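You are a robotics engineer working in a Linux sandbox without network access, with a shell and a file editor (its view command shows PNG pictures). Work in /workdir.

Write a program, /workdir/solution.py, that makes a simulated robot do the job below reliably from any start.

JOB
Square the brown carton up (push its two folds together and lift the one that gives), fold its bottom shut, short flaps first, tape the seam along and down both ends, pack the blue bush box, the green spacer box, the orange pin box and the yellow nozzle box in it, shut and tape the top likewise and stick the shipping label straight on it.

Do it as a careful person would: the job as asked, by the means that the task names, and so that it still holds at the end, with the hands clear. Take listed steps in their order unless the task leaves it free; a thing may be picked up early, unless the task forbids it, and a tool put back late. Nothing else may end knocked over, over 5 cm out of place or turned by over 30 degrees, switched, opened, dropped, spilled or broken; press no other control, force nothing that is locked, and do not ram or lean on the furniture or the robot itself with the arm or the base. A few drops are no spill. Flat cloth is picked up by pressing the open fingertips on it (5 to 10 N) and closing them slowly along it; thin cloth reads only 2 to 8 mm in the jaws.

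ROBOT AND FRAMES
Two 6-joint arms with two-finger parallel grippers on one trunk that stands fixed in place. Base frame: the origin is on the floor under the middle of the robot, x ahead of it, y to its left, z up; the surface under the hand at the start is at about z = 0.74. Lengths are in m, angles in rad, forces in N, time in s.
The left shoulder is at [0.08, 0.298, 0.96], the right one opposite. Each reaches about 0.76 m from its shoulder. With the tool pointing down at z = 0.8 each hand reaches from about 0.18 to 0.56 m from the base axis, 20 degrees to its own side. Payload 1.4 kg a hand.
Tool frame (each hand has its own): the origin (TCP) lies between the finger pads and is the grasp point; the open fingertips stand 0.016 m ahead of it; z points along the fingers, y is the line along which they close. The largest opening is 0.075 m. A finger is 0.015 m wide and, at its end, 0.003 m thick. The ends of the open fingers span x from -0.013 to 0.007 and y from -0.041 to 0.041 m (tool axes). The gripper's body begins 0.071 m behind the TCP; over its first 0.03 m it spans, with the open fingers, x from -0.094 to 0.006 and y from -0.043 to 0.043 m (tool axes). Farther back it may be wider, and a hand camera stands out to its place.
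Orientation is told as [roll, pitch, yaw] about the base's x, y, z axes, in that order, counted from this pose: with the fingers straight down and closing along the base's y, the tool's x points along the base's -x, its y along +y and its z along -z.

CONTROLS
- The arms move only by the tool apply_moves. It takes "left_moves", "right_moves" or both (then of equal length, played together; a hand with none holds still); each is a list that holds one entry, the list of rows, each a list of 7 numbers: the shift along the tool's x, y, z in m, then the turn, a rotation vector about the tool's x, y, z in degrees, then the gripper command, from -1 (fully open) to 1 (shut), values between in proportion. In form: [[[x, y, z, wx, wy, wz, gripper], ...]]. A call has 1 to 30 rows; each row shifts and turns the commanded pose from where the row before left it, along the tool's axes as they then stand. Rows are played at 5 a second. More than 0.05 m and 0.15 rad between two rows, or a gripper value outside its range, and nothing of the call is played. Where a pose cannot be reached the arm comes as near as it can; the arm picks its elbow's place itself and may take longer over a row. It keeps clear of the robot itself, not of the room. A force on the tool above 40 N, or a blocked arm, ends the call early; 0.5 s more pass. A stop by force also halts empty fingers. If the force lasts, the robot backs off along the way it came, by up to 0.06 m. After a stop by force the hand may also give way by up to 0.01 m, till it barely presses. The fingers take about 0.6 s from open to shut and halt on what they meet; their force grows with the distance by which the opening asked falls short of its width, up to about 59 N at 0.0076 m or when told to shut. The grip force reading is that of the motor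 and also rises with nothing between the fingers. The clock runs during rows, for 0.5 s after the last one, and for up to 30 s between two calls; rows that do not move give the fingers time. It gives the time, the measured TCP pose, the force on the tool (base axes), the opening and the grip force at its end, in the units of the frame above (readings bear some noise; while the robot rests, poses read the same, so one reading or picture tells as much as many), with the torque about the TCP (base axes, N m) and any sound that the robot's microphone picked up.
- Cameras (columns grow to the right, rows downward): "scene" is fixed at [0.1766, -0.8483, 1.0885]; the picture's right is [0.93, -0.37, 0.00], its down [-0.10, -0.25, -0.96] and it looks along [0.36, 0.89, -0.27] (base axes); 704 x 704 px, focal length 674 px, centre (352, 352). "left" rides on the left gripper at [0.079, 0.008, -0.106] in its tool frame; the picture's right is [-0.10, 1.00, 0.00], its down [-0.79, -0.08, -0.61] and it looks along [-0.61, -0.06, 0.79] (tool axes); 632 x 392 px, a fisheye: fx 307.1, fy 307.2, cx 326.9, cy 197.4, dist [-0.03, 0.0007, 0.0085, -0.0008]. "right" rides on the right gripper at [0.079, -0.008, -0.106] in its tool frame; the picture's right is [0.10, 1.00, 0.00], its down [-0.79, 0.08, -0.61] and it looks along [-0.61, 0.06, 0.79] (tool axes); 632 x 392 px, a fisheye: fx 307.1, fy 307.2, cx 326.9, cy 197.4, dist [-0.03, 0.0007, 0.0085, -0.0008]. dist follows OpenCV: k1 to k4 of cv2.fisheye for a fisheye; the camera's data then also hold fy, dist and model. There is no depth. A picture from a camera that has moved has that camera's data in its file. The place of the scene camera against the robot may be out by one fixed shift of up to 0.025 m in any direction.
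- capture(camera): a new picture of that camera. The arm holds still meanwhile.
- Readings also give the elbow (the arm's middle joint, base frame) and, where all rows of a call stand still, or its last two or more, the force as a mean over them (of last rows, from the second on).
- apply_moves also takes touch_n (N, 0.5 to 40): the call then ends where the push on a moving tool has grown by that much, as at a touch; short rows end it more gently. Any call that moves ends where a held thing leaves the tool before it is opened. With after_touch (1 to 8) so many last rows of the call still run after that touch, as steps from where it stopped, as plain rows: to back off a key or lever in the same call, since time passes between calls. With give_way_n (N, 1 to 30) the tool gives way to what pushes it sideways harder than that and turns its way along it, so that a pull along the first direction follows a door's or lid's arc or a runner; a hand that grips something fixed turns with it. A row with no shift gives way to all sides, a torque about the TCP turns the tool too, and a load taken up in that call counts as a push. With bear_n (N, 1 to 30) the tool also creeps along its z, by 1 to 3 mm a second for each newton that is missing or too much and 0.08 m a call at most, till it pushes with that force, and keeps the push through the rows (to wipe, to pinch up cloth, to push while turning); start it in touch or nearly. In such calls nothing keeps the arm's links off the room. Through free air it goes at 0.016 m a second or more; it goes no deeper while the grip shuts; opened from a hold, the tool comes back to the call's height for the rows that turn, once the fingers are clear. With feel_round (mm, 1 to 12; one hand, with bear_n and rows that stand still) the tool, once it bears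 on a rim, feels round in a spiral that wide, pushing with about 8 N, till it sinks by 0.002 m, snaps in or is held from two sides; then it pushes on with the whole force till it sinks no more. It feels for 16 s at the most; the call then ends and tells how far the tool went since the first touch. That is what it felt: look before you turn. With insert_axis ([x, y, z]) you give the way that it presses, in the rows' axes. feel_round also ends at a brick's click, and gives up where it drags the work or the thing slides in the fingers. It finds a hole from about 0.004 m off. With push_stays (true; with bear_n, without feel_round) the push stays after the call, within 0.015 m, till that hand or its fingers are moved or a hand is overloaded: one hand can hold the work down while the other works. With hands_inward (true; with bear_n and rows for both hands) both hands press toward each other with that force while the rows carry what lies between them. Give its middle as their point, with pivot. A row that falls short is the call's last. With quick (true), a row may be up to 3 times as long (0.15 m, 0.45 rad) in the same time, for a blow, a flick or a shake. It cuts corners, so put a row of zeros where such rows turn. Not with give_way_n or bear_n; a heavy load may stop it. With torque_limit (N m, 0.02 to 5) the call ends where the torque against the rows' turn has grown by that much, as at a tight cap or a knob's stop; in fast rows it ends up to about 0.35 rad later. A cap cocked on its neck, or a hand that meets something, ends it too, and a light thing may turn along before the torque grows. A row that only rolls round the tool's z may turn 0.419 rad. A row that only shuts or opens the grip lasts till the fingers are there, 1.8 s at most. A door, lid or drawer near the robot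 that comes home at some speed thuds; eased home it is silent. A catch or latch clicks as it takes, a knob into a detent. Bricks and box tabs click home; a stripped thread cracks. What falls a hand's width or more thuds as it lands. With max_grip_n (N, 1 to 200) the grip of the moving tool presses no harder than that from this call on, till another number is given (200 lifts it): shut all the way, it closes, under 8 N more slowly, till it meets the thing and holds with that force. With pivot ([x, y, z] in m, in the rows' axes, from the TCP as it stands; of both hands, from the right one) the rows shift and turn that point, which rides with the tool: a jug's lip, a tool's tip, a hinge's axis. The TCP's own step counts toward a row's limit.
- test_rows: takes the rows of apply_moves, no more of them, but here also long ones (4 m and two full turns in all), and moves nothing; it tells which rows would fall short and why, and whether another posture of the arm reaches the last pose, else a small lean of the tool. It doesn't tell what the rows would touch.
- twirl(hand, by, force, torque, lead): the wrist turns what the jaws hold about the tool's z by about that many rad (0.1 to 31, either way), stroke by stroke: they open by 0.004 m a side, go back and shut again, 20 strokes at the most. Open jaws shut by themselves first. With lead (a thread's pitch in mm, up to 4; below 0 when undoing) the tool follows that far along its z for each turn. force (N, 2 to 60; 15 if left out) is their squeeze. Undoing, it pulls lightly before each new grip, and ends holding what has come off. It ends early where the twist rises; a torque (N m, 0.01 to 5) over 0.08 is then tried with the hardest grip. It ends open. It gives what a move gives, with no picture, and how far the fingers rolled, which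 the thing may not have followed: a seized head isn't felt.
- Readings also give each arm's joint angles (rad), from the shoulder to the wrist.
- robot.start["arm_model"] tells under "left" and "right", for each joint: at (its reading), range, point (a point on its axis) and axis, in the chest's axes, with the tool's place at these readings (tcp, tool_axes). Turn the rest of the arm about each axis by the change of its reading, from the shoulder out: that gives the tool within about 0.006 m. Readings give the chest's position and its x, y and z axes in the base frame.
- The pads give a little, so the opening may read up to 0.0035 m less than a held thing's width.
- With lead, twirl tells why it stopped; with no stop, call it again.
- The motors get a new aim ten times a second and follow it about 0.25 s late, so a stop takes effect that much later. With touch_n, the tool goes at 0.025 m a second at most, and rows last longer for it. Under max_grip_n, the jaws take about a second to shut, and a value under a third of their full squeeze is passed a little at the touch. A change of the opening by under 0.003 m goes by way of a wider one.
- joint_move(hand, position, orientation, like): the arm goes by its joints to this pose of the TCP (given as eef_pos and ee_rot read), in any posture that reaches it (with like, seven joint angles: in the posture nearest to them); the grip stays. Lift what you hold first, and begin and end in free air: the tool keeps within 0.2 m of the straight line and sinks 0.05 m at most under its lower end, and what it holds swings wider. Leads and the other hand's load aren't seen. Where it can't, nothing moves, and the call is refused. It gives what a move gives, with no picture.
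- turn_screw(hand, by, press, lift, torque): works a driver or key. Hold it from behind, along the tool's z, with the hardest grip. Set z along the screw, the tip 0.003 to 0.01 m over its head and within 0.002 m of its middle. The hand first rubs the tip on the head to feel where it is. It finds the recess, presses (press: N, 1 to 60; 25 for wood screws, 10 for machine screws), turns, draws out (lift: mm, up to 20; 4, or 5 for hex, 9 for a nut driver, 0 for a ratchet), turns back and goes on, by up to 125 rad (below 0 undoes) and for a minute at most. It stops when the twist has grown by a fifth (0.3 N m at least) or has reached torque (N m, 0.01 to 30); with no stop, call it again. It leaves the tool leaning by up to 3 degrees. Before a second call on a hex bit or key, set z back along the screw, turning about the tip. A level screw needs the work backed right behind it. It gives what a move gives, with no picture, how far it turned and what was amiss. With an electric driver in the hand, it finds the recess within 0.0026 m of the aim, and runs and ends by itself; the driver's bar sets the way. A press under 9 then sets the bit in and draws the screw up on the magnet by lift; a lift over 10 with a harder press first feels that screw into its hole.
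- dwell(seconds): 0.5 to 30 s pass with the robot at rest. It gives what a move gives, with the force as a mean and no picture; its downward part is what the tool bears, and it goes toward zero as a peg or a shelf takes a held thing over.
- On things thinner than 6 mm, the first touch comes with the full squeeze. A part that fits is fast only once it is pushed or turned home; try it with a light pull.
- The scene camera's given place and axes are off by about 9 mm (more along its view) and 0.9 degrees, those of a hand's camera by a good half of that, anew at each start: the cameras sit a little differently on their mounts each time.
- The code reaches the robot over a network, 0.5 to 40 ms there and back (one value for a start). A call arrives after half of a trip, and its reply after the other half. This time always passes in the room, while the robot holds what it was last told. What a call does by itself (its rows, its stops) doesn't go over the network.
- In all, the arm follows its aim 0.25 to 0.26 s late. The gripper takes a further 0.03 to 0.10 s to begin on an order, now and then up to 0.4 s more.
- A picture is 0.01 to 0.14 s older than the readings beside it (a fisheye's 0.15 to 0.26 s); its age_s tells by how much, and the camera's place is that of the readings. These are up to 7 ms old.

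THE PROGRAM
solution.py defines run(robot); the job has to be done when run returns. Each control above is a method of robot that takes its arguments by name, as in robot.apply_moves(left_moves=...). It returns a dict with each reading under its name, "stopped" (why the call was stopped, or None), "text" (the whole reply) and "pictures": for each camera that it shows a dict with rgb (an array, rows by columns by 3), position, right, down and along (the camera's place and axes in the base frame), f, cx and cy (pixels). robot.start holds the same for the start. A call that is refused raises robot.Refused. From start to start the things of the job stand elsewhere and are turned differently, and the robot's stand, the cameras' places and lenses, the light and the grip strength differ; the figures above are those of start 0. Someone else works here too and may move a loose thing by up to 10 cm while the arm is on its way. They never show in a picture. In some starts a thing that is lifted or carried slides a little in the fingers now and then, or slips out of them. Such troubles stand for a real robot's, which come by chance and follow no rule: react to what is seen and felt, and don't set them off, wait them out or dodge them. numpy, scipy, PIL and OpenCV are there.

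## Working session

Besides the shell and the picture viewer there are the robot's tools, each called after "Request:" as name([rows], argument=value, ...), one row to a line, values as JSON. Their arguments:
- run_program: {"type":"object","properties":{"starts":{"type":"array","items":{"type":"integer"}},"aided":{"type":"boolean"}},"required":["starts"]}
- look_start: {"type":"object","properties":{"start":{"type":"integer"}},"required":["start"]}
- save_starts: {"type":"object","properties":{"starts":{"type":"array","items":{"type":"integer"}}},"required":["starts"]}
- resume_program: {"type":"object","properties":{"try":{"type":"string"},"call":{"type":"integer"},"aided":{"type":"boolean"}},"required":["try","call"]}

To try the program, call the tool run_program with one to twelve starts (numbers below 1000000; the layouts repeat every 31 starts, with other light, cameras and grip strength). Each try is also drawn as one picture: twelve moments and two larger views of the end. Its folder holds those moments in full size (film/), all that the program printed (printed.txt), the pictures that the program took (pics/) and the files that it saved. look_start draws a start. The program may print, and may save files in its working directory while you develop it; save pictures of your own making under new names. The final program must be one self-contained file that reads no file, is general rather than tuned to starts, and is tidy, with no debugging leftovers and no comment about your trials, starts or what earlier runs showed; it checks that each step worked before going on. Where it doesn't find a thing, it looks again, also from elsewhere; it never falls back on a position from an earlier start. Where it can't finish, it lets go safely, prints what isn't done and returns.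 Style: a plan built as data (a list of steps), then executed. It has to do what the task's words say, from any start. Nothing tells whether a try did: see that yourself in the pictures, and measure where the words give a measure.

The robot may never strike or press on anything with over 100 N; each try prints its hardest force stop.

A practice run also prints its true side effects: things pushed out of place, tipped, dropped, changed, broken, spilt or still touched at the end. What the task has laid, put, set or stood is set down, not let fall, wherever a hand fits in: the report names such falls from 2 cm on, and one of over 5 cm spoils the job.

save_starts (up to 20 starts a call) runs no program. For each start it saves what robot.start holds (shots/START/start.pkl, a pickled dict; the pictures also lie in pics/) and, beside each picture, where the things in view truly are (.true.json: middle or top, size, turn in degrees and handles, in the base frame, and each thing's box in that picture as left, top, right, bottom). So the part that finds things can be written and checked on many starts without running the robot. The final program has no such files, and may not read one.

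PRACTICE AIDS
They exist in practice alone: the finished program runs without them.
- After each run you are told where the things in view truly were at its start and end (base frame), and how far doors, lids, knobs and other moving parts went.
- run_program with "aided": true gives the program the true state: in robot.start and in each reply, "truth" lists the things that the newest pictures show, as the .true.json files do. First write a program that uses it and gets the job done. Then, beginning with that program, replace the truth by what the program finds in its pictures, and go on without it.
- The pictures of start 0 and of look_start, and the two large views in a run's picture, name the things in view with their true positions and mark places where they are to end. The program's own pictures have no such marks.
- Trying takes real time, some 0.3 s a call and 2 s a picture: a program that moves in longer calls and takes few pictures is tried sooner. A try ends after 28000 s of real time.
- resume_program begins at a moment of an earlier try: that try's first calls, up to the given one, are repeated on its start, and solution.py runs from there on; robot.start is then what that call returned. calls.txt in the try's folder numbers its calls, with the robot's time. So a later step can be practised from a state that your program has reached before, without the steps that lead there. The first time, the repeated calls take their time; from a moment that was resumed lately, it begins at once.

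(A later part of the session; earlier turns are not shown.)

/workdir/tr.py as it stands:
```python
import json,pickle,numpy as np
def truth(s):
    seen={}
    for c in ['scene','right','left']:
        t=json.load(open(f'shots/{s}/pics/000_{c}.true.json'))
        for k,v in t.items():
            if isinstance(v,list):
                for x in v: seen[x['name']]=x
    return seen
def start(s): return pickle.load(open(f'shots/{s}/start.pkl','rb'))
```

```bash
cd /workdir; ls -R runs | head -50; cut -c1-700 runs/003_start0/printed.txt; head -20 runs/003_start0/calls.txt
```

```text
runs:
003_start0

runs/003_start0:
calls.txt
film
film.png
pics
printed.txt
solution.py

runs/003_start0/film:
00_0s.png
01_5s.png
02_5s.png
03_11s.png
04_16s.png
05_16s.png
06_22s.png
07_22s.png
08_28s.png
09_28s.png
10_28s.png
11_28s.png

runs/003_start0/pics:
000_left.json
000_left.png
000_right.json
000_right.png
000_scene.json
000_scene.png
031_right.json
031_right.png
035_scene.json
035_scene.png
0.0 [0.3214, -0.0927, 0.9577] [-0.002, -0.004, 0.003] [0.6, 1.1, 0.0] [0.599, 0.375, 0.0, 1.466, 1.299, 1.573, 0.595] None ['scene', 'right', 'left'] 0.0
0.8 [0.3213, -0.0926, 0.9577] [-0.002, -0.004, 0.005] [-0.2, -0.4, 0.7] [0.599, 0.375, 0.0, 1.466, 1.299, 1.573, 0.595] None [] 0.88
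t: 0.8
left_eef_pos: [0.3625, 0.2658, 0.9576]
left_ee_rot: [0.004, -0.005, -0.002]
left_contact_force: [0.5, 0.8, -0.8]
left_mean force: [0.14, 0.11, -0.23]
left_wrist_torque: [-0.04, 0.02, -0.01]
left_gripper_width: 0.075
left_grip_force: 0.0
left_joint angles: [0.101, 0.29, 0.0, 1.58, 1.267, 1.574, 0.099]
left_elbow: [0.1549, 0.29, 1.213]
right_eef_pos: [0.3213, -0.0926, 0.9577]
right_ee_rot: [-0.002, -0.004, 0.005]
right_contact_force: [-0.2, -0.4, 0.7]
right_mean force: [0.11, 0.04, 0.16]
right_wrist_torque: [-0.01, 0.01, -0.04]
right_gripper_width: 0.075
right_grip_force: 0.1
right_joint angles: [0.599, 0.375, 0.0, 1.466, 1.299, 1.573, 0.595]
right_elbow: [0.156, -0.2341, 1.2059]
right joints allow a turn about the tool's z of: [1.396, -2.793]
chest position: [0.0001, -0.0001, 0.96]
chest axes: [[1.0, 0.0, 0.0], [0.0, 1.0, 0.0], [0.0, 0.0, 1.0]]
2.1 [0.3214, -0.2114, 0.9593] [-0.005, -0.003, 0.002] [1.3, 0.8, 0.3] [0.286, 0.175, 0.0, 1.716, 1.248, 1.578, 0.284] None [] 2.22
3.4 [0.3215, -0.3329, 0.9579] [-0.008, -0.002, 0.002] [-2.3, 0.7, -0.9] [-0.103, 0.134, 0.0, 1.77, 1.234, 1.58, -0.105] None [] 3.71
4.8 [0.3224, -0.4525, 0.957] [-0.008, -0.004, 0.002] [-1.9, 1.4, -0.7] [-0.457, 0.264, 0.0, 1.616, 1.255, 1.578, -0.459] None [] 5.07
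5.5 [0.3225, -0.4525, 0.9571] [-0.01, -0.004, 0.002] [-1.7, 0.8, -0.8] [-0.457, 0.264, 0.0, 1.616, 1.255, 1.578, -0.459] None [] 5.79
6.2 [0.3225, -0.4525, 0.9571] [-0.01, -0.004, 0.002] [-1.7, 1.2, -0.4] [-0.457, 0.264, 0.0, 1.614, 1.255, 1.578, -0.459] None [] 6.98
7.0 [0.3225, -0.4525, 0.9571] [-0.01, -0.004, 0.002] [-2.0, 0.1, -1.0] [-0.457, 0.264, 0.0, 1.614, 1.255, 1.578, -0.459] None [] 7.89
7.7 [0.3223, -0.4526, 0.9561] [-0.008, -0.002, 0.002] [0.5, 0.1, 0.6] [-0.459, 0.267, 0.0, 1.616, 1.253, 1.578, -0.459] None [] 8.68
8.4 [0.3221, -0.4528, 0.9542] [-0.008, 0.0, 0.002] [0.3, -0.1, 0.8] [-0.459, 0.267, 0.0, 1.625, 1.246, 1.578, -0.461] None [] 9.62
9.2 [0.3215, -0.4523, 0.9521] [-0.007, 0.002, 0.002] [0.0, 0.0, 0.2] [-0.459, 0.267, 0.0, 1.634, 1.239, 1.578, -0.461] None [] 10.48
9.9 [0.3219, -0.4529, 0.9507] [-0.007, 0.002, 0.002] [0.0, 0.5, 1.6] [-0.459, 0.269, 0.0, 1.635, 1.236, 1.578, -0.461] None [] 11.45
10.6 [0.3222, -0.4532, 0.9485] [-0.009, 0.0, 0.002] [0.5, 0.8, 0.5] [-0.461, 0.271, 0.0, 1.641, 1.227, 1.578, -0.461] None [] 12.14
11.4 [0.3218, -0.4533, 0.9476] [-0.007, 0.0, 0.002] [-0.5, -0.5, 1.1] [-0.461, 0.271, 0.0, 1.646, 1.222, 1.578, -0.463] None [] 13.44
12.1 [0.3217, -0.4534, 0.9478] [-0.009, 0.0, 0.0] [0.8, 0.3, -0.7] [-0.461, 0.271, 0.0, 1.646, 1.222, 1.578, -0.463] None [] 14.29
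12.8 [0.3227, -0.4538, 0.9497] [-0.009, -0.002, 0.0] [-1.8, 0.2, -0.2] [-0.461, 0.272, 0.0, 1.635, 1.229, 1.578, -0.463] None [] 15.19
13.6 [0.3223, -0.4532, 0.9514] [-0.007, 0.0, 0.002] [-1.1, 1.0, -0.7] [-0.461, 0.271, 0.0, 1.63, 1.237, 1.578, -0.463] None [] 16.25
14.3 [0.322, -0.4536, 0.9534] [-0.007, 0.002, 0.002] [0.6, 1.0, 0.0] [-0.461, 0.271, 0.0, 1.623, 1.246, 1.578, -0.463] None [] 17.11
15.0 [0.3222, -0.4537, 0.9551] [-0.007, 0.002, 0.002] [-2.2, 0.4, -1.9] [-0.461, 0.271, 0.0, 1.616, 1.253, 1.578, -0.463] None [] 17.84
15.8 [0.3227, -0.4534, 0.9572] [-0.007, 0.0, 0.003] [-1.1, 0.7, -1.7] [-0.459, 0.271, 0.0, 1.607, 1.26, 1.578, -0.463] None [] 18.63
16.5 [0.3227, -0.4517, 0.9581] [-0.009, -0.002, 0.005] [3.2, -3.5, 1.1] [-0.456, 0.265, 0.0, 1.611, 1.26, 1.578, -0.461] None [] 19.85
17.2 [0.322, -0.4492, 0.958] [-0.007, 0.0, 0.007] [1.8, -1.1, 0.8] [-0.449, 0.26, 0.0, 1.618, 1.26, 1.578, -0.456] None [] 20.65
18.0 [0.3218, -0.4476, 0.9578] [-0.007, 0.0, 0.007] [1.4, -1.8, -0.2] [-0.445, 0.258, 0.0, 1.621, 1.26, 1.578, -0.452] None [] 21.42
18.7 [0.3215, -0.4458, 0.9577] [-0.007, 0.002, 0.007] [1.8, -0.7, 0.6] [-0.44, 0.255, 0.0, 1.627, 1.26, 1.578, -0.447] None [] 22.29
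19.4 [0.3215, -0.4433, 0.9575] [-0.007, 0.002, 0.005] [4.1, -1.3, 0.8] [-0.435, 0.251, 0.0, 1.63, 1.258, 1.578, -0.44] None [] 23.15
20.2 [0.3215, -0.442, 0.9577] [-0.007, 0.002, 0.005] [3.0, -1.3, 1.1] [-0.431, 0.248, 0.0, 1.634, 1.258, 1.578, -0.436] None [] 23.94
21.5 [0.4229, -0.5084, 0.9572] [-0.009, -0.002, 0.002] [4.3, -1.6, 0.7] [-0.471, 0.801, 0.0, 0.794, 1.541, 1.578, -0.473] None [] 25.58
dict_keys(['stopped', 'text', 'taken', 'truth', 'pictures']) taken 27.787869215011597
[{'name': 'brown carton', 'centre': [0.45, -0.045, 0.742], 'size': [0.24, 0.101, 0.004], 'yaw': -90.0, 'tilt': 0, 'foot_top_z': [0.74, 0.743]}, {'name': 'blue bush box', 'centre': [0.367, 0.144, 0.759], 'size': [0.05, 0.08, 0.038], 'yaw': -154.0, 'tilt': 0, 'foot_top_z': [0.74, 0.778]}, {'name': 'brown carton inside', 'top': [0.405, -0.045, 0.828], 'size': [0.228, 0.158], 'yaw': -90.0}, {'name': 'green spacer box', 'centre': [0.307, 0.296, 0.757], 'size': [0.045, 0.08, 0.034], 'yaw': -155.0, 'tilt': 0, 'foot_top_z': [0.74, 0.774]}, {'name': 'orange pin box', 'centre': [0.516, 0.154, 0.755], 'size': [0.04, 0.075, 0.03], 'yaw': 67.0, 'tilt': 0, 'foot_top_z': [0.74, 0.77]}, {'name': 'yellow noz
{'stopped': None, 'text': 'right hand would fall short: row 1 (row 1: joint 4 at its end (1 is at the shoulder); short by 0.297 m and 0.0 rad; no clear posture reaches the last pose from here)', 'right hand would fall short': 'row 1 (row 1: joint 4 at its end (1 is at the shoulder); short by 0.297 m and 0.0 rad; no clear posture reaches the last pose from here)', 'truth': [{'name': 'brown carton', 'centre': [0.45, -0.045, 0.742], 'size': [0.24, 0.101, 0.004], 'yaw': -90.0, 'tilt': 0, 'foot_top_z': [0.74, 0.743]}, {'name': 'blue bush box', 'centre': [0.367, 0.144, 0.759], 'size': [0.05, 0.08, 0.038], 'yaw':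 -154.0, 'tilt': 0, 'foot_top_z': [0.74, 0.778]}, {'name': 'brown carton inside', 'top'
28.1 [0.4227, -0.5085, 0.9564] [-0.007, 0.0, 0.002] [1.3, -0.2, 0.5] [-0.471, 0.801, 0.0, 0.798, 1.541, 1.578, -0.473] None [] 34.63
35.907177686691284
1 0.8 s apply_moves
2 2.1 s apply_moves
3 3.4 s apply_moves
4 4.8 s apply_moves
5 5.5 s apply_moves
6 6.2 s apply_moves
7 7.0 s apply_moves
8 7.7 s apply_moves
9 8.4 s apply_moves
10 9.2 s apply_moves
11 9.9 s apply_moves
12 10.6 s apply_moves
13 11.4 s apply_moves
14 12.1 s apply_moves
15 12.8 s apply_moves
16 13.6 s apply_moves
17 14.3 s apply_moves
18 15.0 s apply_moves
19 15.8 s apply_moves
20 16.5 s apply_moves
```

View /workdir/runs/003_start0/film.png

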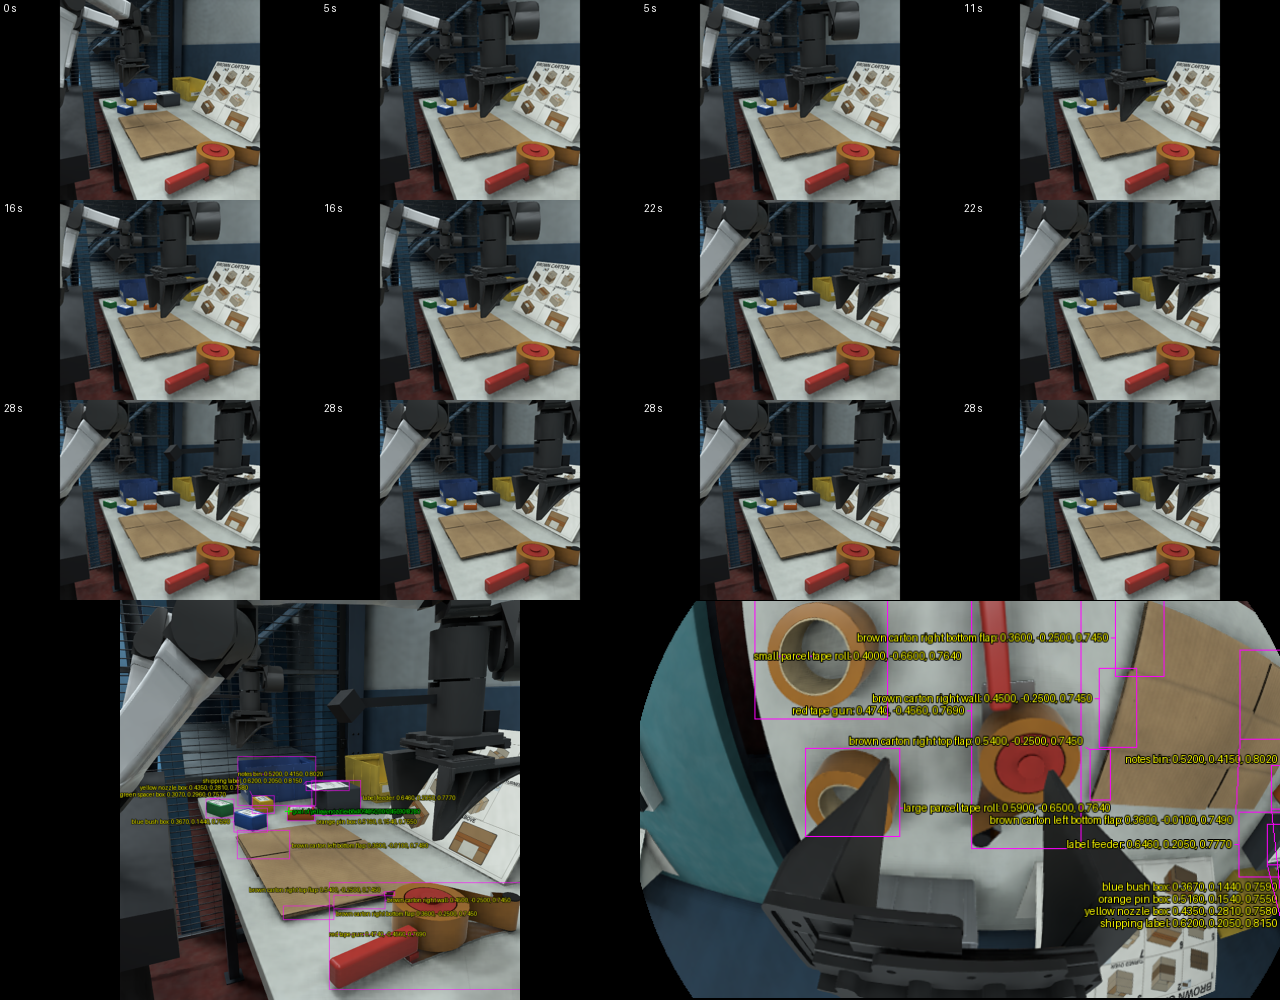

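```bash
cd /workdir; mkdir -p src; cat > src/a_motion.py <<'E'
import cv2
import numpy as np
from scipy import ndimage
from scipy.optimize import least_squares
from scipy.spatial.transform import Rotation

HANDS = ("left", "right")
SIDE = {"left": 1.0, "right": -1.0}
TABLE = 0.74
EX, EY, EZ = np.eye(3)
DOWN = np.diag([-1.0, 1.0, -1.0])
OPENING = 0.075
WRIST = np.array([-0.044, 0.0, -0.1663])
UPPER_ARM, FOREARM, WRIST_LINK, BEND = 0.264, 0.2522, 0.074, 0.24
JOINT_RANGE = np.array([[-2.58, 2.58], [-1.536, 2.059], [0.035, 3.054],
                        [-1.536, 1.536], [0.035, 3.107], [-2.059, 2.059]])


class Failed(Exception):
    """A step could not be done."""


def vec(*values):
    return np.array(values, float)


def unit(v):
    v = np.asarray(v, float)
    return v / np.linalg.norm(v)


def turn(axis, degrees):
    return Rotation.from_rotvec(unit(axis) * np.radians(degrees)).as_matrix()


def rotvec(matrix):
    return Rotation.from_matrix(matrix).as_rotvec()


def wrap(degrees, period=360.0):
    return (degrees + period / 2) % period - period / 2


class Pose:
    """A rigid placement; `a @ b` chains placements or maps points."""

    def __init__(self, p=(0, 0, 0), R=None):
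        self.p = np.array(p, float)
        self.R = np.eye(3) if R is None else np.array(R, float)

    def __matmul__(self, other):
        if isinstance(other, Pose):
            return Pose(self.p + self.R @ other.p, self.R @ other.R)
        return np.asarray(other, float) @ self.R.T + self.p

    def inv(self):
        return Pose(-self.R.T @ self.p, self.R.T)

    def moved(self, shift):
        return Pose(self.p + shift, self.R)

    def ahead(self, distance):
        return self.moved(self.R[:, 2] * distance)

    def turned(self, axis, degrees, about=None):
        about = self.p if about is None else np.asarray(about, float)
        R = turn(axis, degrees)
        return Pose(about + R @ (self.p - about), R @ self.R)

    def toward(self, other, share):
        step = Rotation.from_rotvec(share * rotvec(self.R.T @ other.R)).as_matrix()
        return Pose(self.p + share * (other.p - self.p), self.R @ step)

    def apart(self, other):
        return np.linalg.norm(other.p - self.p), np.linalg.norm(rotvec(self.R.T @ other.R))

    @property
    def yaw(self):
        return np.degrees(np.arctan2(self.R[1, 0], self.R[0, 0]))


def tool_axes(along, closing):
    """Tool orientation with the fingers pointing `along` and tool y near `closing`."""
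    z = unit(along)
    y = unit(np.asarray(closing, float) - z * np.dot(closing, z))
    return np.column_stack([np.cross(y, z), y, z])


def hanging(yaw=0.0, lean=0.0):
    """Fingers down, tips leaning ahead by `lean`, the whole turned by `yaw`."""
    return turn(EZ, yaw) @ turn(EY, -lean) @ DOWN


def shoulder(hand):
    return vec(0.06, 0.3 * SIDE[hand], 0.96)


def bearing(hand, point):
    d = np.asarray(point)[:2] - shoulder(hand)[:2]
    return np.degrees(np.arctan2(d[1], d[0]))


def arm_posture(hand, pose):
    """Joint angles, room left to the nearest joint end (rad) and the arm's joint points."""
    wrist = pose @ WRIST
    d = wrist - shoulder(hand)
    azimuth = np.arctan2(d[1], d[0])
    out = vec(np.cos(azimuth), np.sin(azimuth), 0)
    across = vec(-out[1], out[0], 0)
    z = pose.R[:, 2]
    swing = np.arcsin(np.clip(z @ across, -1, 1))
    pitch = np.arctan2(z[2], z @ out)
    link = out * np.cos(pitch) + EZ * np.sin(pitch)
    normal = np.cross(across, link)
    roll = np.arctan2(np.cross(normal, pose.R[:, 0]) @ z, normal @ pose.R[:, 0])
    root = shoulder(hand) + 0.02 * out
    end = wrist - WRIST_LINK * link
    r, h = (end - root) @ out, (end - root)[2]
    cosine = (r * r + h * h - UPPER_ARM ** 2 - FOREARM ** 2) / (2 * UPPER_ARM * FOREARM)
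    elbow = np.arccos(np.clip(cosine, -1, 1))
    rise = np.arctan2(h, r) + np.arctan2(FOREARM * np.sin(elbow), UPPER_ARM + FOREARM * np.cos(elbow))
    q = vec(-SIDE[hand] * azimuth, np.pi / 2 - rise, elbow + BEND, rise - elbow - pitch - BEND,
            np.pi / 2 + SIDE[hand] * swing, -SIDE[hand] * roll)
    room = min(np.min(q - JOINT_RANGE[:, 0]), np.min(JOINT_RANGE[:, 1] - q), 2.0 * (0.985 - cosine))
    joints = [root, root + UPPER_ARM * (out * np.cos(rise) + EZ * np.sin(rise)), end, wrist]
    return q, room, joints


def joint_room(hand, pose):
    return arm_posture(hand, pose)[1]


class Arms:
    """Turns absolute tool poses into the rows that the robot plays."""

    def __init__(self, robot):
        self.robot = robot
        self.last = robot.start
        self.aim = {h: self.pose(h) for h in HANDS}
        self.gap = {h: OPENING for h in HANDS}

    def pose(self, hand):
        R = Rotation.from_euler("xyz", self.last[hand + "_ee_rot"]).as_matrix()
        return Pose(self.last[hand + "_eef_pos"], R @ DOWN)

    def width(self, hand):
        return self.last[hand + "_gripper_width"]

    def force(self, hand):
        return np.array(self.last.get(hand + "_mean force", self.last[hand + "_contact_force"]))

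    def play(self, legs, speed=0.2, spin=40.0, **options):
        """Each leg names a pose and/or a gap ("left_gap") per hand, and may set speed, spin or rows."""
        hands = [h for h in HANDS if any(h in leg or h + "_gap" in leg for leg in legs)]
        at, gap = dict(self.aim), dict(self.gap)
        track = []
        for leg in legs:
            count = leg.get("rows", 1)
            for h in hands:
                far, angle = at[h].apart(leg.get(h, at[h]))
                count = max(count, far / min(0.048, leg.get("speed", speed) / 5),
                            angle / min(0.145, np.radians(leg.get("spin", spin)) / 5))
            count = int(np.ceil(count - 1e-6))
            for h in hands:
                gap[h] = leg.get(h + "_gap", gap[h])
            for i in range(1, count + 1):
                track.append({h: (at[h].toward(leg.get(h, at[h]), i / count), gap[h]) for h in hands})
            at = {h: leg.get(h, at[h]) for h in HANDS}
        for first in range(0, len(track), 30):
            rows = {h: [] for h in hands}
            aim = dict(self.aim)
            for moment in track[first:first + 30]:
                for h in hands:
                    pose, opening = moment[h]
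                    step = aim[h].inv() @ pose
                    grip = float(np.clip(1 - 2 * opening / OPENING, -1, 1))
                    rows[h].append([*step.p.tolist(), *np.degrees(rotvec(step.R)).tolist(), grip])
                    aim[h], self.gap[h] = pose, opening
            self.last = self.robot.apply_moves(**{h + "_moves": [rows[h]] for h in hands}, **options)
            self.aim = aim
            if self.last["stopped"]:
                self.settle(*hands)
                return self.last["stopped"]
        return None

    def settle(self, *hands):
        """Take the measured poses for the commanded ones."""
        for h in hands:
            self.aim[h] = self.pose(h)

    def go(self, hand, *poses, gap=None, **options):
        legs = [{hand: pose} for pose in poses] or [{hand: self.aim[hand]}]
        if gap is not None:
            legs[0][hand + "_gap"] = gap
        return self.play(legs, **options)
E
cat > dev.py <<'E'
import glob, os, sys, time, pickle
for _f in sorted(glob.glob('/workdir/src/*.py')):
    exec(compile(open(_f).read(), _f, 'exec'))
np.set_printoptions(precision=3,suppress=True,linewidth=170)
E
cat > t1.py <<'E'
from dev import *
from tr import *
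class R: pass
for s in [0,3,7]:
    R.start=start(s); A=Arms(R)
    for h in HANDS: print(arm_posture(h,A.pose(h))[:2],R.start[h+'_joint angles'])
# reach table: radial distance range for lean / height
for z in [0.76,0.8,0.85,0.9,0.95,1.0,1.05,1.1,1.2]:
    o=[]
    for lean in [-30,-15,0,15,30,45,60,75,90]:
        rs=[r for r in np.arange(0.1,0.85,0.01) if joint_room('right',Pose([0.06+r,-.3,z],hanging(0,lean)))>0.03]
        o.append('%d:%.2f-%.2f'%(lean,min(rs),max(rs)) if rs else '%d:  --     '%lean)
    print(z,' '.join(o))
E
python3 t1.py
```

```text
(array([0.101, 0.289, 1.581, 1.267, 1.575, 0.099]), np.float64(0.26902171550627907)) [0.101, 0.29, 0.0, 1.58, 1.267, 1.574, 0.099]
(array([0.598, 0.374, 1.466, 1.299, 1.575, 0.595]), np.float64(0.2372535588473621)) [0.599, 0.375, 0.0, 1.466, 1.299, 1.573, 0.595]
(array([-0.697,  0.066,  1.695,  1.376,  1.579, -0.695]), np.float64(0.16030163718981472)) [-0.698, 0.065, 0.0, 1.696, 1.375, 1.578, -0.696]
(array([0.593, 0.367, 1.476, 1.298, 1.576, 0.591]), np.float64(0.2378804907366372)) [0.593, 0.367, 0.0, 1.477, 1.297, 1.576, 0.59]
(array([0.628, 0.431, 1.387, 1.331, 1.575, 0.627]), np.float64(0.20549163825816819)) [0.628, 0.429, 0.0, 1.388, 1.33, 1.574, 0.627]
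(array([0.498, 0.213, 1.427, 1.498, 1.565, 0.496]), np.float64(0.038107268163222185)) [0.499, 0.213, 0.0, 1.428, 1.497, 1.566, 0.496]
0.76 -30:0.10-0.35 -15:0.10-0.42 0:0.10-0.48 15:0.13-0.55 30:0.19-0.61 45:0.26-0.67 60:0.32-0.71 75:0.47-0.74 90:0.59-0.74
0.8 -30:0.10-0.33 -15:0.10-0.41 0:0.10-0.48 15:0.10-0.54 30:0.17-0.60 45:0.25-0.66 60:0.30-0.71 75:0.43-0.75 90:0.57-0.75
0.85 -30:0.10-0.30 -15:0.10-0.39 0:0.10-0.47 15:0.10-0.53 30:0.10-0.60 45:0.14-0.66 60:0.29-0.71 75:0.35-0.75 90:0.54-0.76
0.9 -30:0.10-0.25 -15:0.10-0.35 0:0.10-0.45 15:0.10-0.51 30:0.10-0.58 45:0.12-0.65 60:0.19-0.70 75:0.33-0.75 90:0.48-0.77
0.95 -30:0.10-0.12 -15:0.10-0.29 0:0.10-0.41 15:0.10-0.49 30:0.10-0.56 45:0.10-0.63 60:0.16-0.69 75:0.22-0.74 90:0.35-0.77
1.0 -30:  --      -15:  --      0:0.11-0.34 15:0.10-0.46 30:0.10-0.53 45:0.10-0.61 60:0.13-0.67 75:0.20-0.73 90:0.30-0.76
1.05 -30:  --      -15:  --      0:  --      15:0.14-0.40 30:0.10-0.50 45:0.10-0.58 60:0.13-0.65 75:0.16-0.71 90:0.23-0.75
1.1 -30:  --      -15:  --      0:  --      15:  --      30:0.14-0.45 45:0.10-0.54 60:0.13-0.62 75:0.15-0.69 90:0.19-0.73
1.2 -30:  --      -15:  --      0:  --      15:  --      30:  --      45:0.19-0.41 60:0.13-0.52 75:0.15-0.61 90:0.17-0.68
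```

```bash
cd /workdir; cat >> dev.py <<'E'
class Log:
    def __init__(s,robot,A): s.robot,s.A,s.n=robot,A,0
    def snap(s,cam,tag=''):
        r=s.robot.capture(camera=cam); p=r['pictures'][cam]
        name='%02d_%s%s'%(s.n,cam,tag); s.n+=1
        pickle.dump(dict(pic=p,truth=r.get('truth'),last={k:v for k,v in s.A.last.items() if k not in('pictures','truth')}),open(name+'.pkl','wb'))
        cv2.imwrite(name+'.png',p['rgb'][...,::-1]); s.truth=r.get('truth'); return p
    def show(s,tag='',hands=HANDS):
        A=s.A; o='%s t=%.0f'%(tag,A.last['t'])
        for h in hands:
            m=A.pose(h); o+=' |%s p%s e%s r%s F%s w%.1f'%(h[0],np.round(m.p*1000).astype(int),np.round((m.p-A.aim[h].p)*1000).astype(int),np.round(np.degrees(rotvec(m.R@A.aim[h].R.T))).astype(int),np.round(A.force(h)).astype(int),A.width(h)*1000)
        print(o,A.last['stopped'] or '')
E
cat > solution.py <<'E'
import sys; sys.path.insert(0,'/workdir')
from dev import *
def run(robot):
    A=Arms(robot); L=Log(robot,A)
    def g(h,p,R,**k):
        P=Pose(p,R); A.go(h,P,**k); L.show('',[h]); print(arm_posture(h,A.pose(h))[0],A.last[h+'_joint angles'])
    g('right',[.45,-.45,.9],hanging(0,-10)); L.snap('right')
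    g('right',[.54,-.43,.85],hanging(0,5)); L.snap('right')
    g('right',[.56,-.36,.86],hanging(70,0)@turn(EX,20)); L.snap('right')
    g('right',[.3,-.55,.93],hanging(-21,0)); L.snap('scene')
    g('right',[.3,-.55,.93],hanging(-111,0)); L.snap('scene')
    g('right',[.3,-.55,.93],hanging(-111,0),gap=0); L.snap('scene');L.snap('right')
    g('right',[.3,-.55,.93],hanging(69,0)); L.snap('scene')
    g('right',[.3,-.55,.93],hanging(69,0),gap=.075); L.snap('scene')
    g('right',[.55,-.2,1.05],hanging(0,45)); L.snap('right')
    g('left',[.53,.2,.87],hanging(0,10)); L.snap('left')
    g('left',[.52,.205,.83],hanging(0,70)); L.snap('left');L.snap('scene')
E
cat > mont.py <<'E'
import sys,cv2,numpy as np,glob
# usage: mont.py cols width files...
cols=int(sys.argv[1]); w=int(sys.argv[2]); fs=sys.argv[3:]
ims=[]
for f in fs:
    crop=None
    if '@' in f: f,c=f.split('@'); crop=list(map(int,c.split(',')))
    im=cv2.imread(f)
    if crop: im=im[crop[1]:crop[3],crop[0]:crop[2]]
    im=cv2.resize(im,(w,int(im.shape[0]*w/im.shape[1])),interpolation=cv2.INTER_AREA if w<im.shape[1] else cv2.INTER_CUBIC)
    im=(255*(im/255.)**0.75).astype(np.uint8)
    cv2.putText(im,f.split('/')[-1][:-4],(3,14),0,0.5,(0,255,255),1); ims.append(im)
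rows=[]
for i in range(0,len(ims),cols):
    r=ims[i:i+cols]; h=max(x.shape[0] for x in r)
    r=[np.pad(x,((0,h-x.shape[0]),(0,0),(0,0))) for x in r]+[np.zeros((h,w,3),np.uint8)]*(cols-len(r))
    rows.append(np.hstack(r))
cv2.imwrite('/workdir/m.png',np.vstack(rows))
E
```

```text
(no output)
```

Request:
run_program(starts=[0], aided=true)

```text
start 0: the program ran to its end; ended at 22 s after 24 calls; force stops 0; side effects: none; picture: runs/004_start0/film.png
truly, at the start (base frame, m): brown carton middle [0.45, -0.045, 0.742], turned -90.0 degrees; blue bush box middle [0.367, 0.144, 0.759], turned -154.0 degrees; brown carton inside top [0.405, -0.045, 0.828], turned -90.0 degrees; green spacer box middle [0.307, 0.296, 0.757], turned -155.0 degrees; orange pin box middle [0.516, 0.154, 0.755], turned 67.0 degrees; yellow nozzle box middle [0.435, 0.281, 0.758], turned -174.0 degrees; shipping label middle [0.62, 0.205, 0.815], turned -90.0 degrees; brown carton front bottom flap middle [0.356, -0.045, 0.742], turned to 0.0 degrees (shut 90.0, open 0.0); brown carton left bottom flap middle [0.36, -0.01, 0.749], turned to 0.0 degrees (shut 90.0, open 0.0); brown carton back bottom flap middle [0.356, -0.215, 0.752], turned to 0.0 degrees (shut 90.0, open 0.0); brown carton left wall middle [0.45, -0.01, 0.749], turned to 2.0 degrees (shut 90.0, open 0.0); brown carton right bottom flap middle [0.36, -0.25, 0.745], turned to -0.0 degrees (shut 90.0, open 0.0); brown carton back wall middle [0.45, -0.215, 0.752], turned to 178.0 degrees (shut 90.0, open 0.0); notes bin middle [0.52, 0.415, 0.802], turned -90.0 degrees; brown carton right wall middle [0.45, -0.25, 0.745], turned to 2.0 degrees (shut 90.0, open 0.0); brown carton left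 top flap middle [0.54, -0.01, 0.749], turned to 0.0 degrees (shut 90.0, open 0.0)
truly, at the end (base frame, m): brown carton middle [0.45, -0.045, 0.742], turned -90.0 degrees; brown carton inside top [0.405, -0.045, 0.828], turned -90.0 degrees; orange pin box middle [0.516, 0.154, 0.755], turned 67.0 degrees; yellow nozzle box middle [0.435, 0.281, 0.758], turned -174.0 degrees; shipping label middle [0.62, 0.205, 0.815], turned -90.0 degrees; label feeder middle [0.646, 0.205, 0.777], turned -90.0 degrees; notes bin middle [0.52, 0.415, 0.802], turned -90.0 degrees; brown carton left top flap middle [0.54, -0.01, 0.749], turned to 0.0 degrees (shut 90.0, open 0.0); brown carton left wall middle [0.45, -0.01, 0.749], turned to 2.0 degrees (shut 90.0, open 0.0); small parcel tape roll middle [0.4, -0.66, 0.764], turned -90.0 degrees; brown carton front top flap middle [0.544, -0.045, 0.742], turned to 0.0 degrees (shut 90.0, open 0.0); brown carton left bottom flap middle [0.36, -0.01, 0.749], turned to 0.0 degrees (shut 90.0, open 0.0); red tape gun middle [0.474, -0.456, 0.769], turned 10.0 degrees; brown carton front bottom flap middle [0.356, -0.045, 0.742], turned to 0.0 degrees (shut 90.0, open 0.0); samples bin middle [0.86, 0.31, 0.802], turned 0.0 degrees; brown carton right bottom flap middle [0.36, -0.25, 0.745], turned to -0.0 degrees (shut 90.0, open 0.0)
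truly, parts that move: brown carton front bottom flap turns from 90 (shut) to 0 (open) degrees: 0 at the start, 0 to 0 on the way, 0 at the end; brown carton left bottom flap turns from 90 (shut) to 0 (open) degrees: 0 at the start, 0 to 0 on the way, 0 at the end; brown carton back bottom flap turns from 90 (shut) to 0 (open) degrees: 0 at the start, 0 to 0 on the way, 0 at the end; brown carton left wall turns from 90 (shut) to 0 (open) degrees: 2 at the start, 2 to 2 on the way, 2 at the end; brown carton right bottom flap turns from 90 (shut) to 0 (open) degrees: -0 at the start, -0 to -0 on the way, -0 at the end; brown carton back wall turns from 90 (shut) to 0 (open) degrees: 178 at the start, 178 to 178 on the way, 178 at the end; brown carton right wall turns from 90 (shut) to 0 (open) degrees: 2 at the start, 2 to 2 on the way, 2 at the end; brown carton left top flap turns from 90 (shut) to 0 (open) degrees: 0 at the start, 0 to 0 on the way, 0 at the end
 t=3 |r p[ 442 -431  901] e[-8 19  1] r[ 0 -1  0] F[-6  2 -1] w75.0 
[-0.284  0.915  0.852  1.524  1.611 -0.276] [-0.284, 0.915, 0.0, 0.852, 1.524, 1.611, -0.276]
 t=4 |r p[ 531 -413  854] e[-9 17  4] r[ 0 -1  0] F[-8  2 -1] w75.0 
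[-0.222  1.075  0.689  1.282  1.553 -0.227] [-0.222, 1.072, 0.0, 0.696, 1.278, 1.553, -0.225]
 t=6 |r p[ 553 -341  860] e[-7 19  0] r[ 0 -1  0] F[-2  1  0] w75.0 
[ 0.044  0.694  1.428  0.684  1.706 -1.197] [0.044, 0.695, 0.0, 1.428, 0.684, 1.705, -1.197]
 t=9 |r p[ 291 -531  930] e[-9 19  0] r[ 0 -1  0] F[-1  1  0] w75.0 
[-0.737  0.367  1.586  1.175  1.568 -0.374] [-0.737, 0.367, 0.0, 1.587, 1.175, 1.567, -0.374]
 t=12 |r p[ 292 -531  930] e[-8 19 -1] r[ 0 -1  0] F[ 2 -2 -1] w75.0 
[-0.904  0.298  1.684  1.152  1.561  1.028] [-0.904, 0.297, 0.0, 1.684, 1.152, 1.562, 1.028]
 t=14 |r p[ 292 -532  929] e[-8 18 -1] r[ 0 -1  0] F[0 0 0] w0.0 
[-0.905  0.299  1.683  1.152  1.561  1.027] [-0.904, 0.298, 0.0, 1.682, 1.152, 1.562, 1.028]
 t=16 |r p[ 290 -532  928] e[-10  18  -2] r[ -1   0 121] F[ 3 -2  0] w0.0 
[-0.916  0.134  1.891  1.105  1.558  2.049] [-0.916, 0.134, 0.0, 1.89, 1.107, 1.559, 2.049]
 t=18 |r p[ 291 -532  929] e[-9 18 -1] r[ -1   0 121] F[0 0 0] w74.7 
[-0.913  0.136  1.887  1.109  1.56   2.056] [-0.913, 0.136, 0.0, 1.887, 1.11, 1.56, 2.056]
 t=18 |r p[ 266 -530  934] e[-285 -330 -116] r[  65    6 -162] F[ 1 -1  0] w74.7 
[-0.967  0.099  1.902  1.174  1.574  2.056] [-0.967, 0.098, 0.0, 1.902, 1.175, 1.574, 2.056]
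 t=20 |l p[531 199 871] e[ 1 -1  1] r[-1  0  0] F[-6  1 -1] w75.0 
[0.203 0.916 0.916 1.133 1.597 0.197] [0.202, 0.916, 0.0, 0.916, 1.133, 1.597, 0.197]
 t=22 |l p[522 204 830] e[ 2 -1  1] r[0 0 0] F[1 0 2] w75.0 
[ 0.288  0.556  2.391 -1.013  1.839  0.108] [0.288, 0.555, 0.0, 2.391, -1.012, 1.838, 0.108]
```

```bash
cd /workdir/runs/004_start0; python3 ../../mont.py 2 900 00_right.png 01_right.png 02_right.png 06_right.png 10_left.png 11_left.png; cp ../../m.png ../../m1.png;  python3 ../../mont.py 3 660 03_scene.png 04_scene.png 05_scene.png 07_scene.png 08_scene.png 12_scene.png
```

```text
(no output)
```

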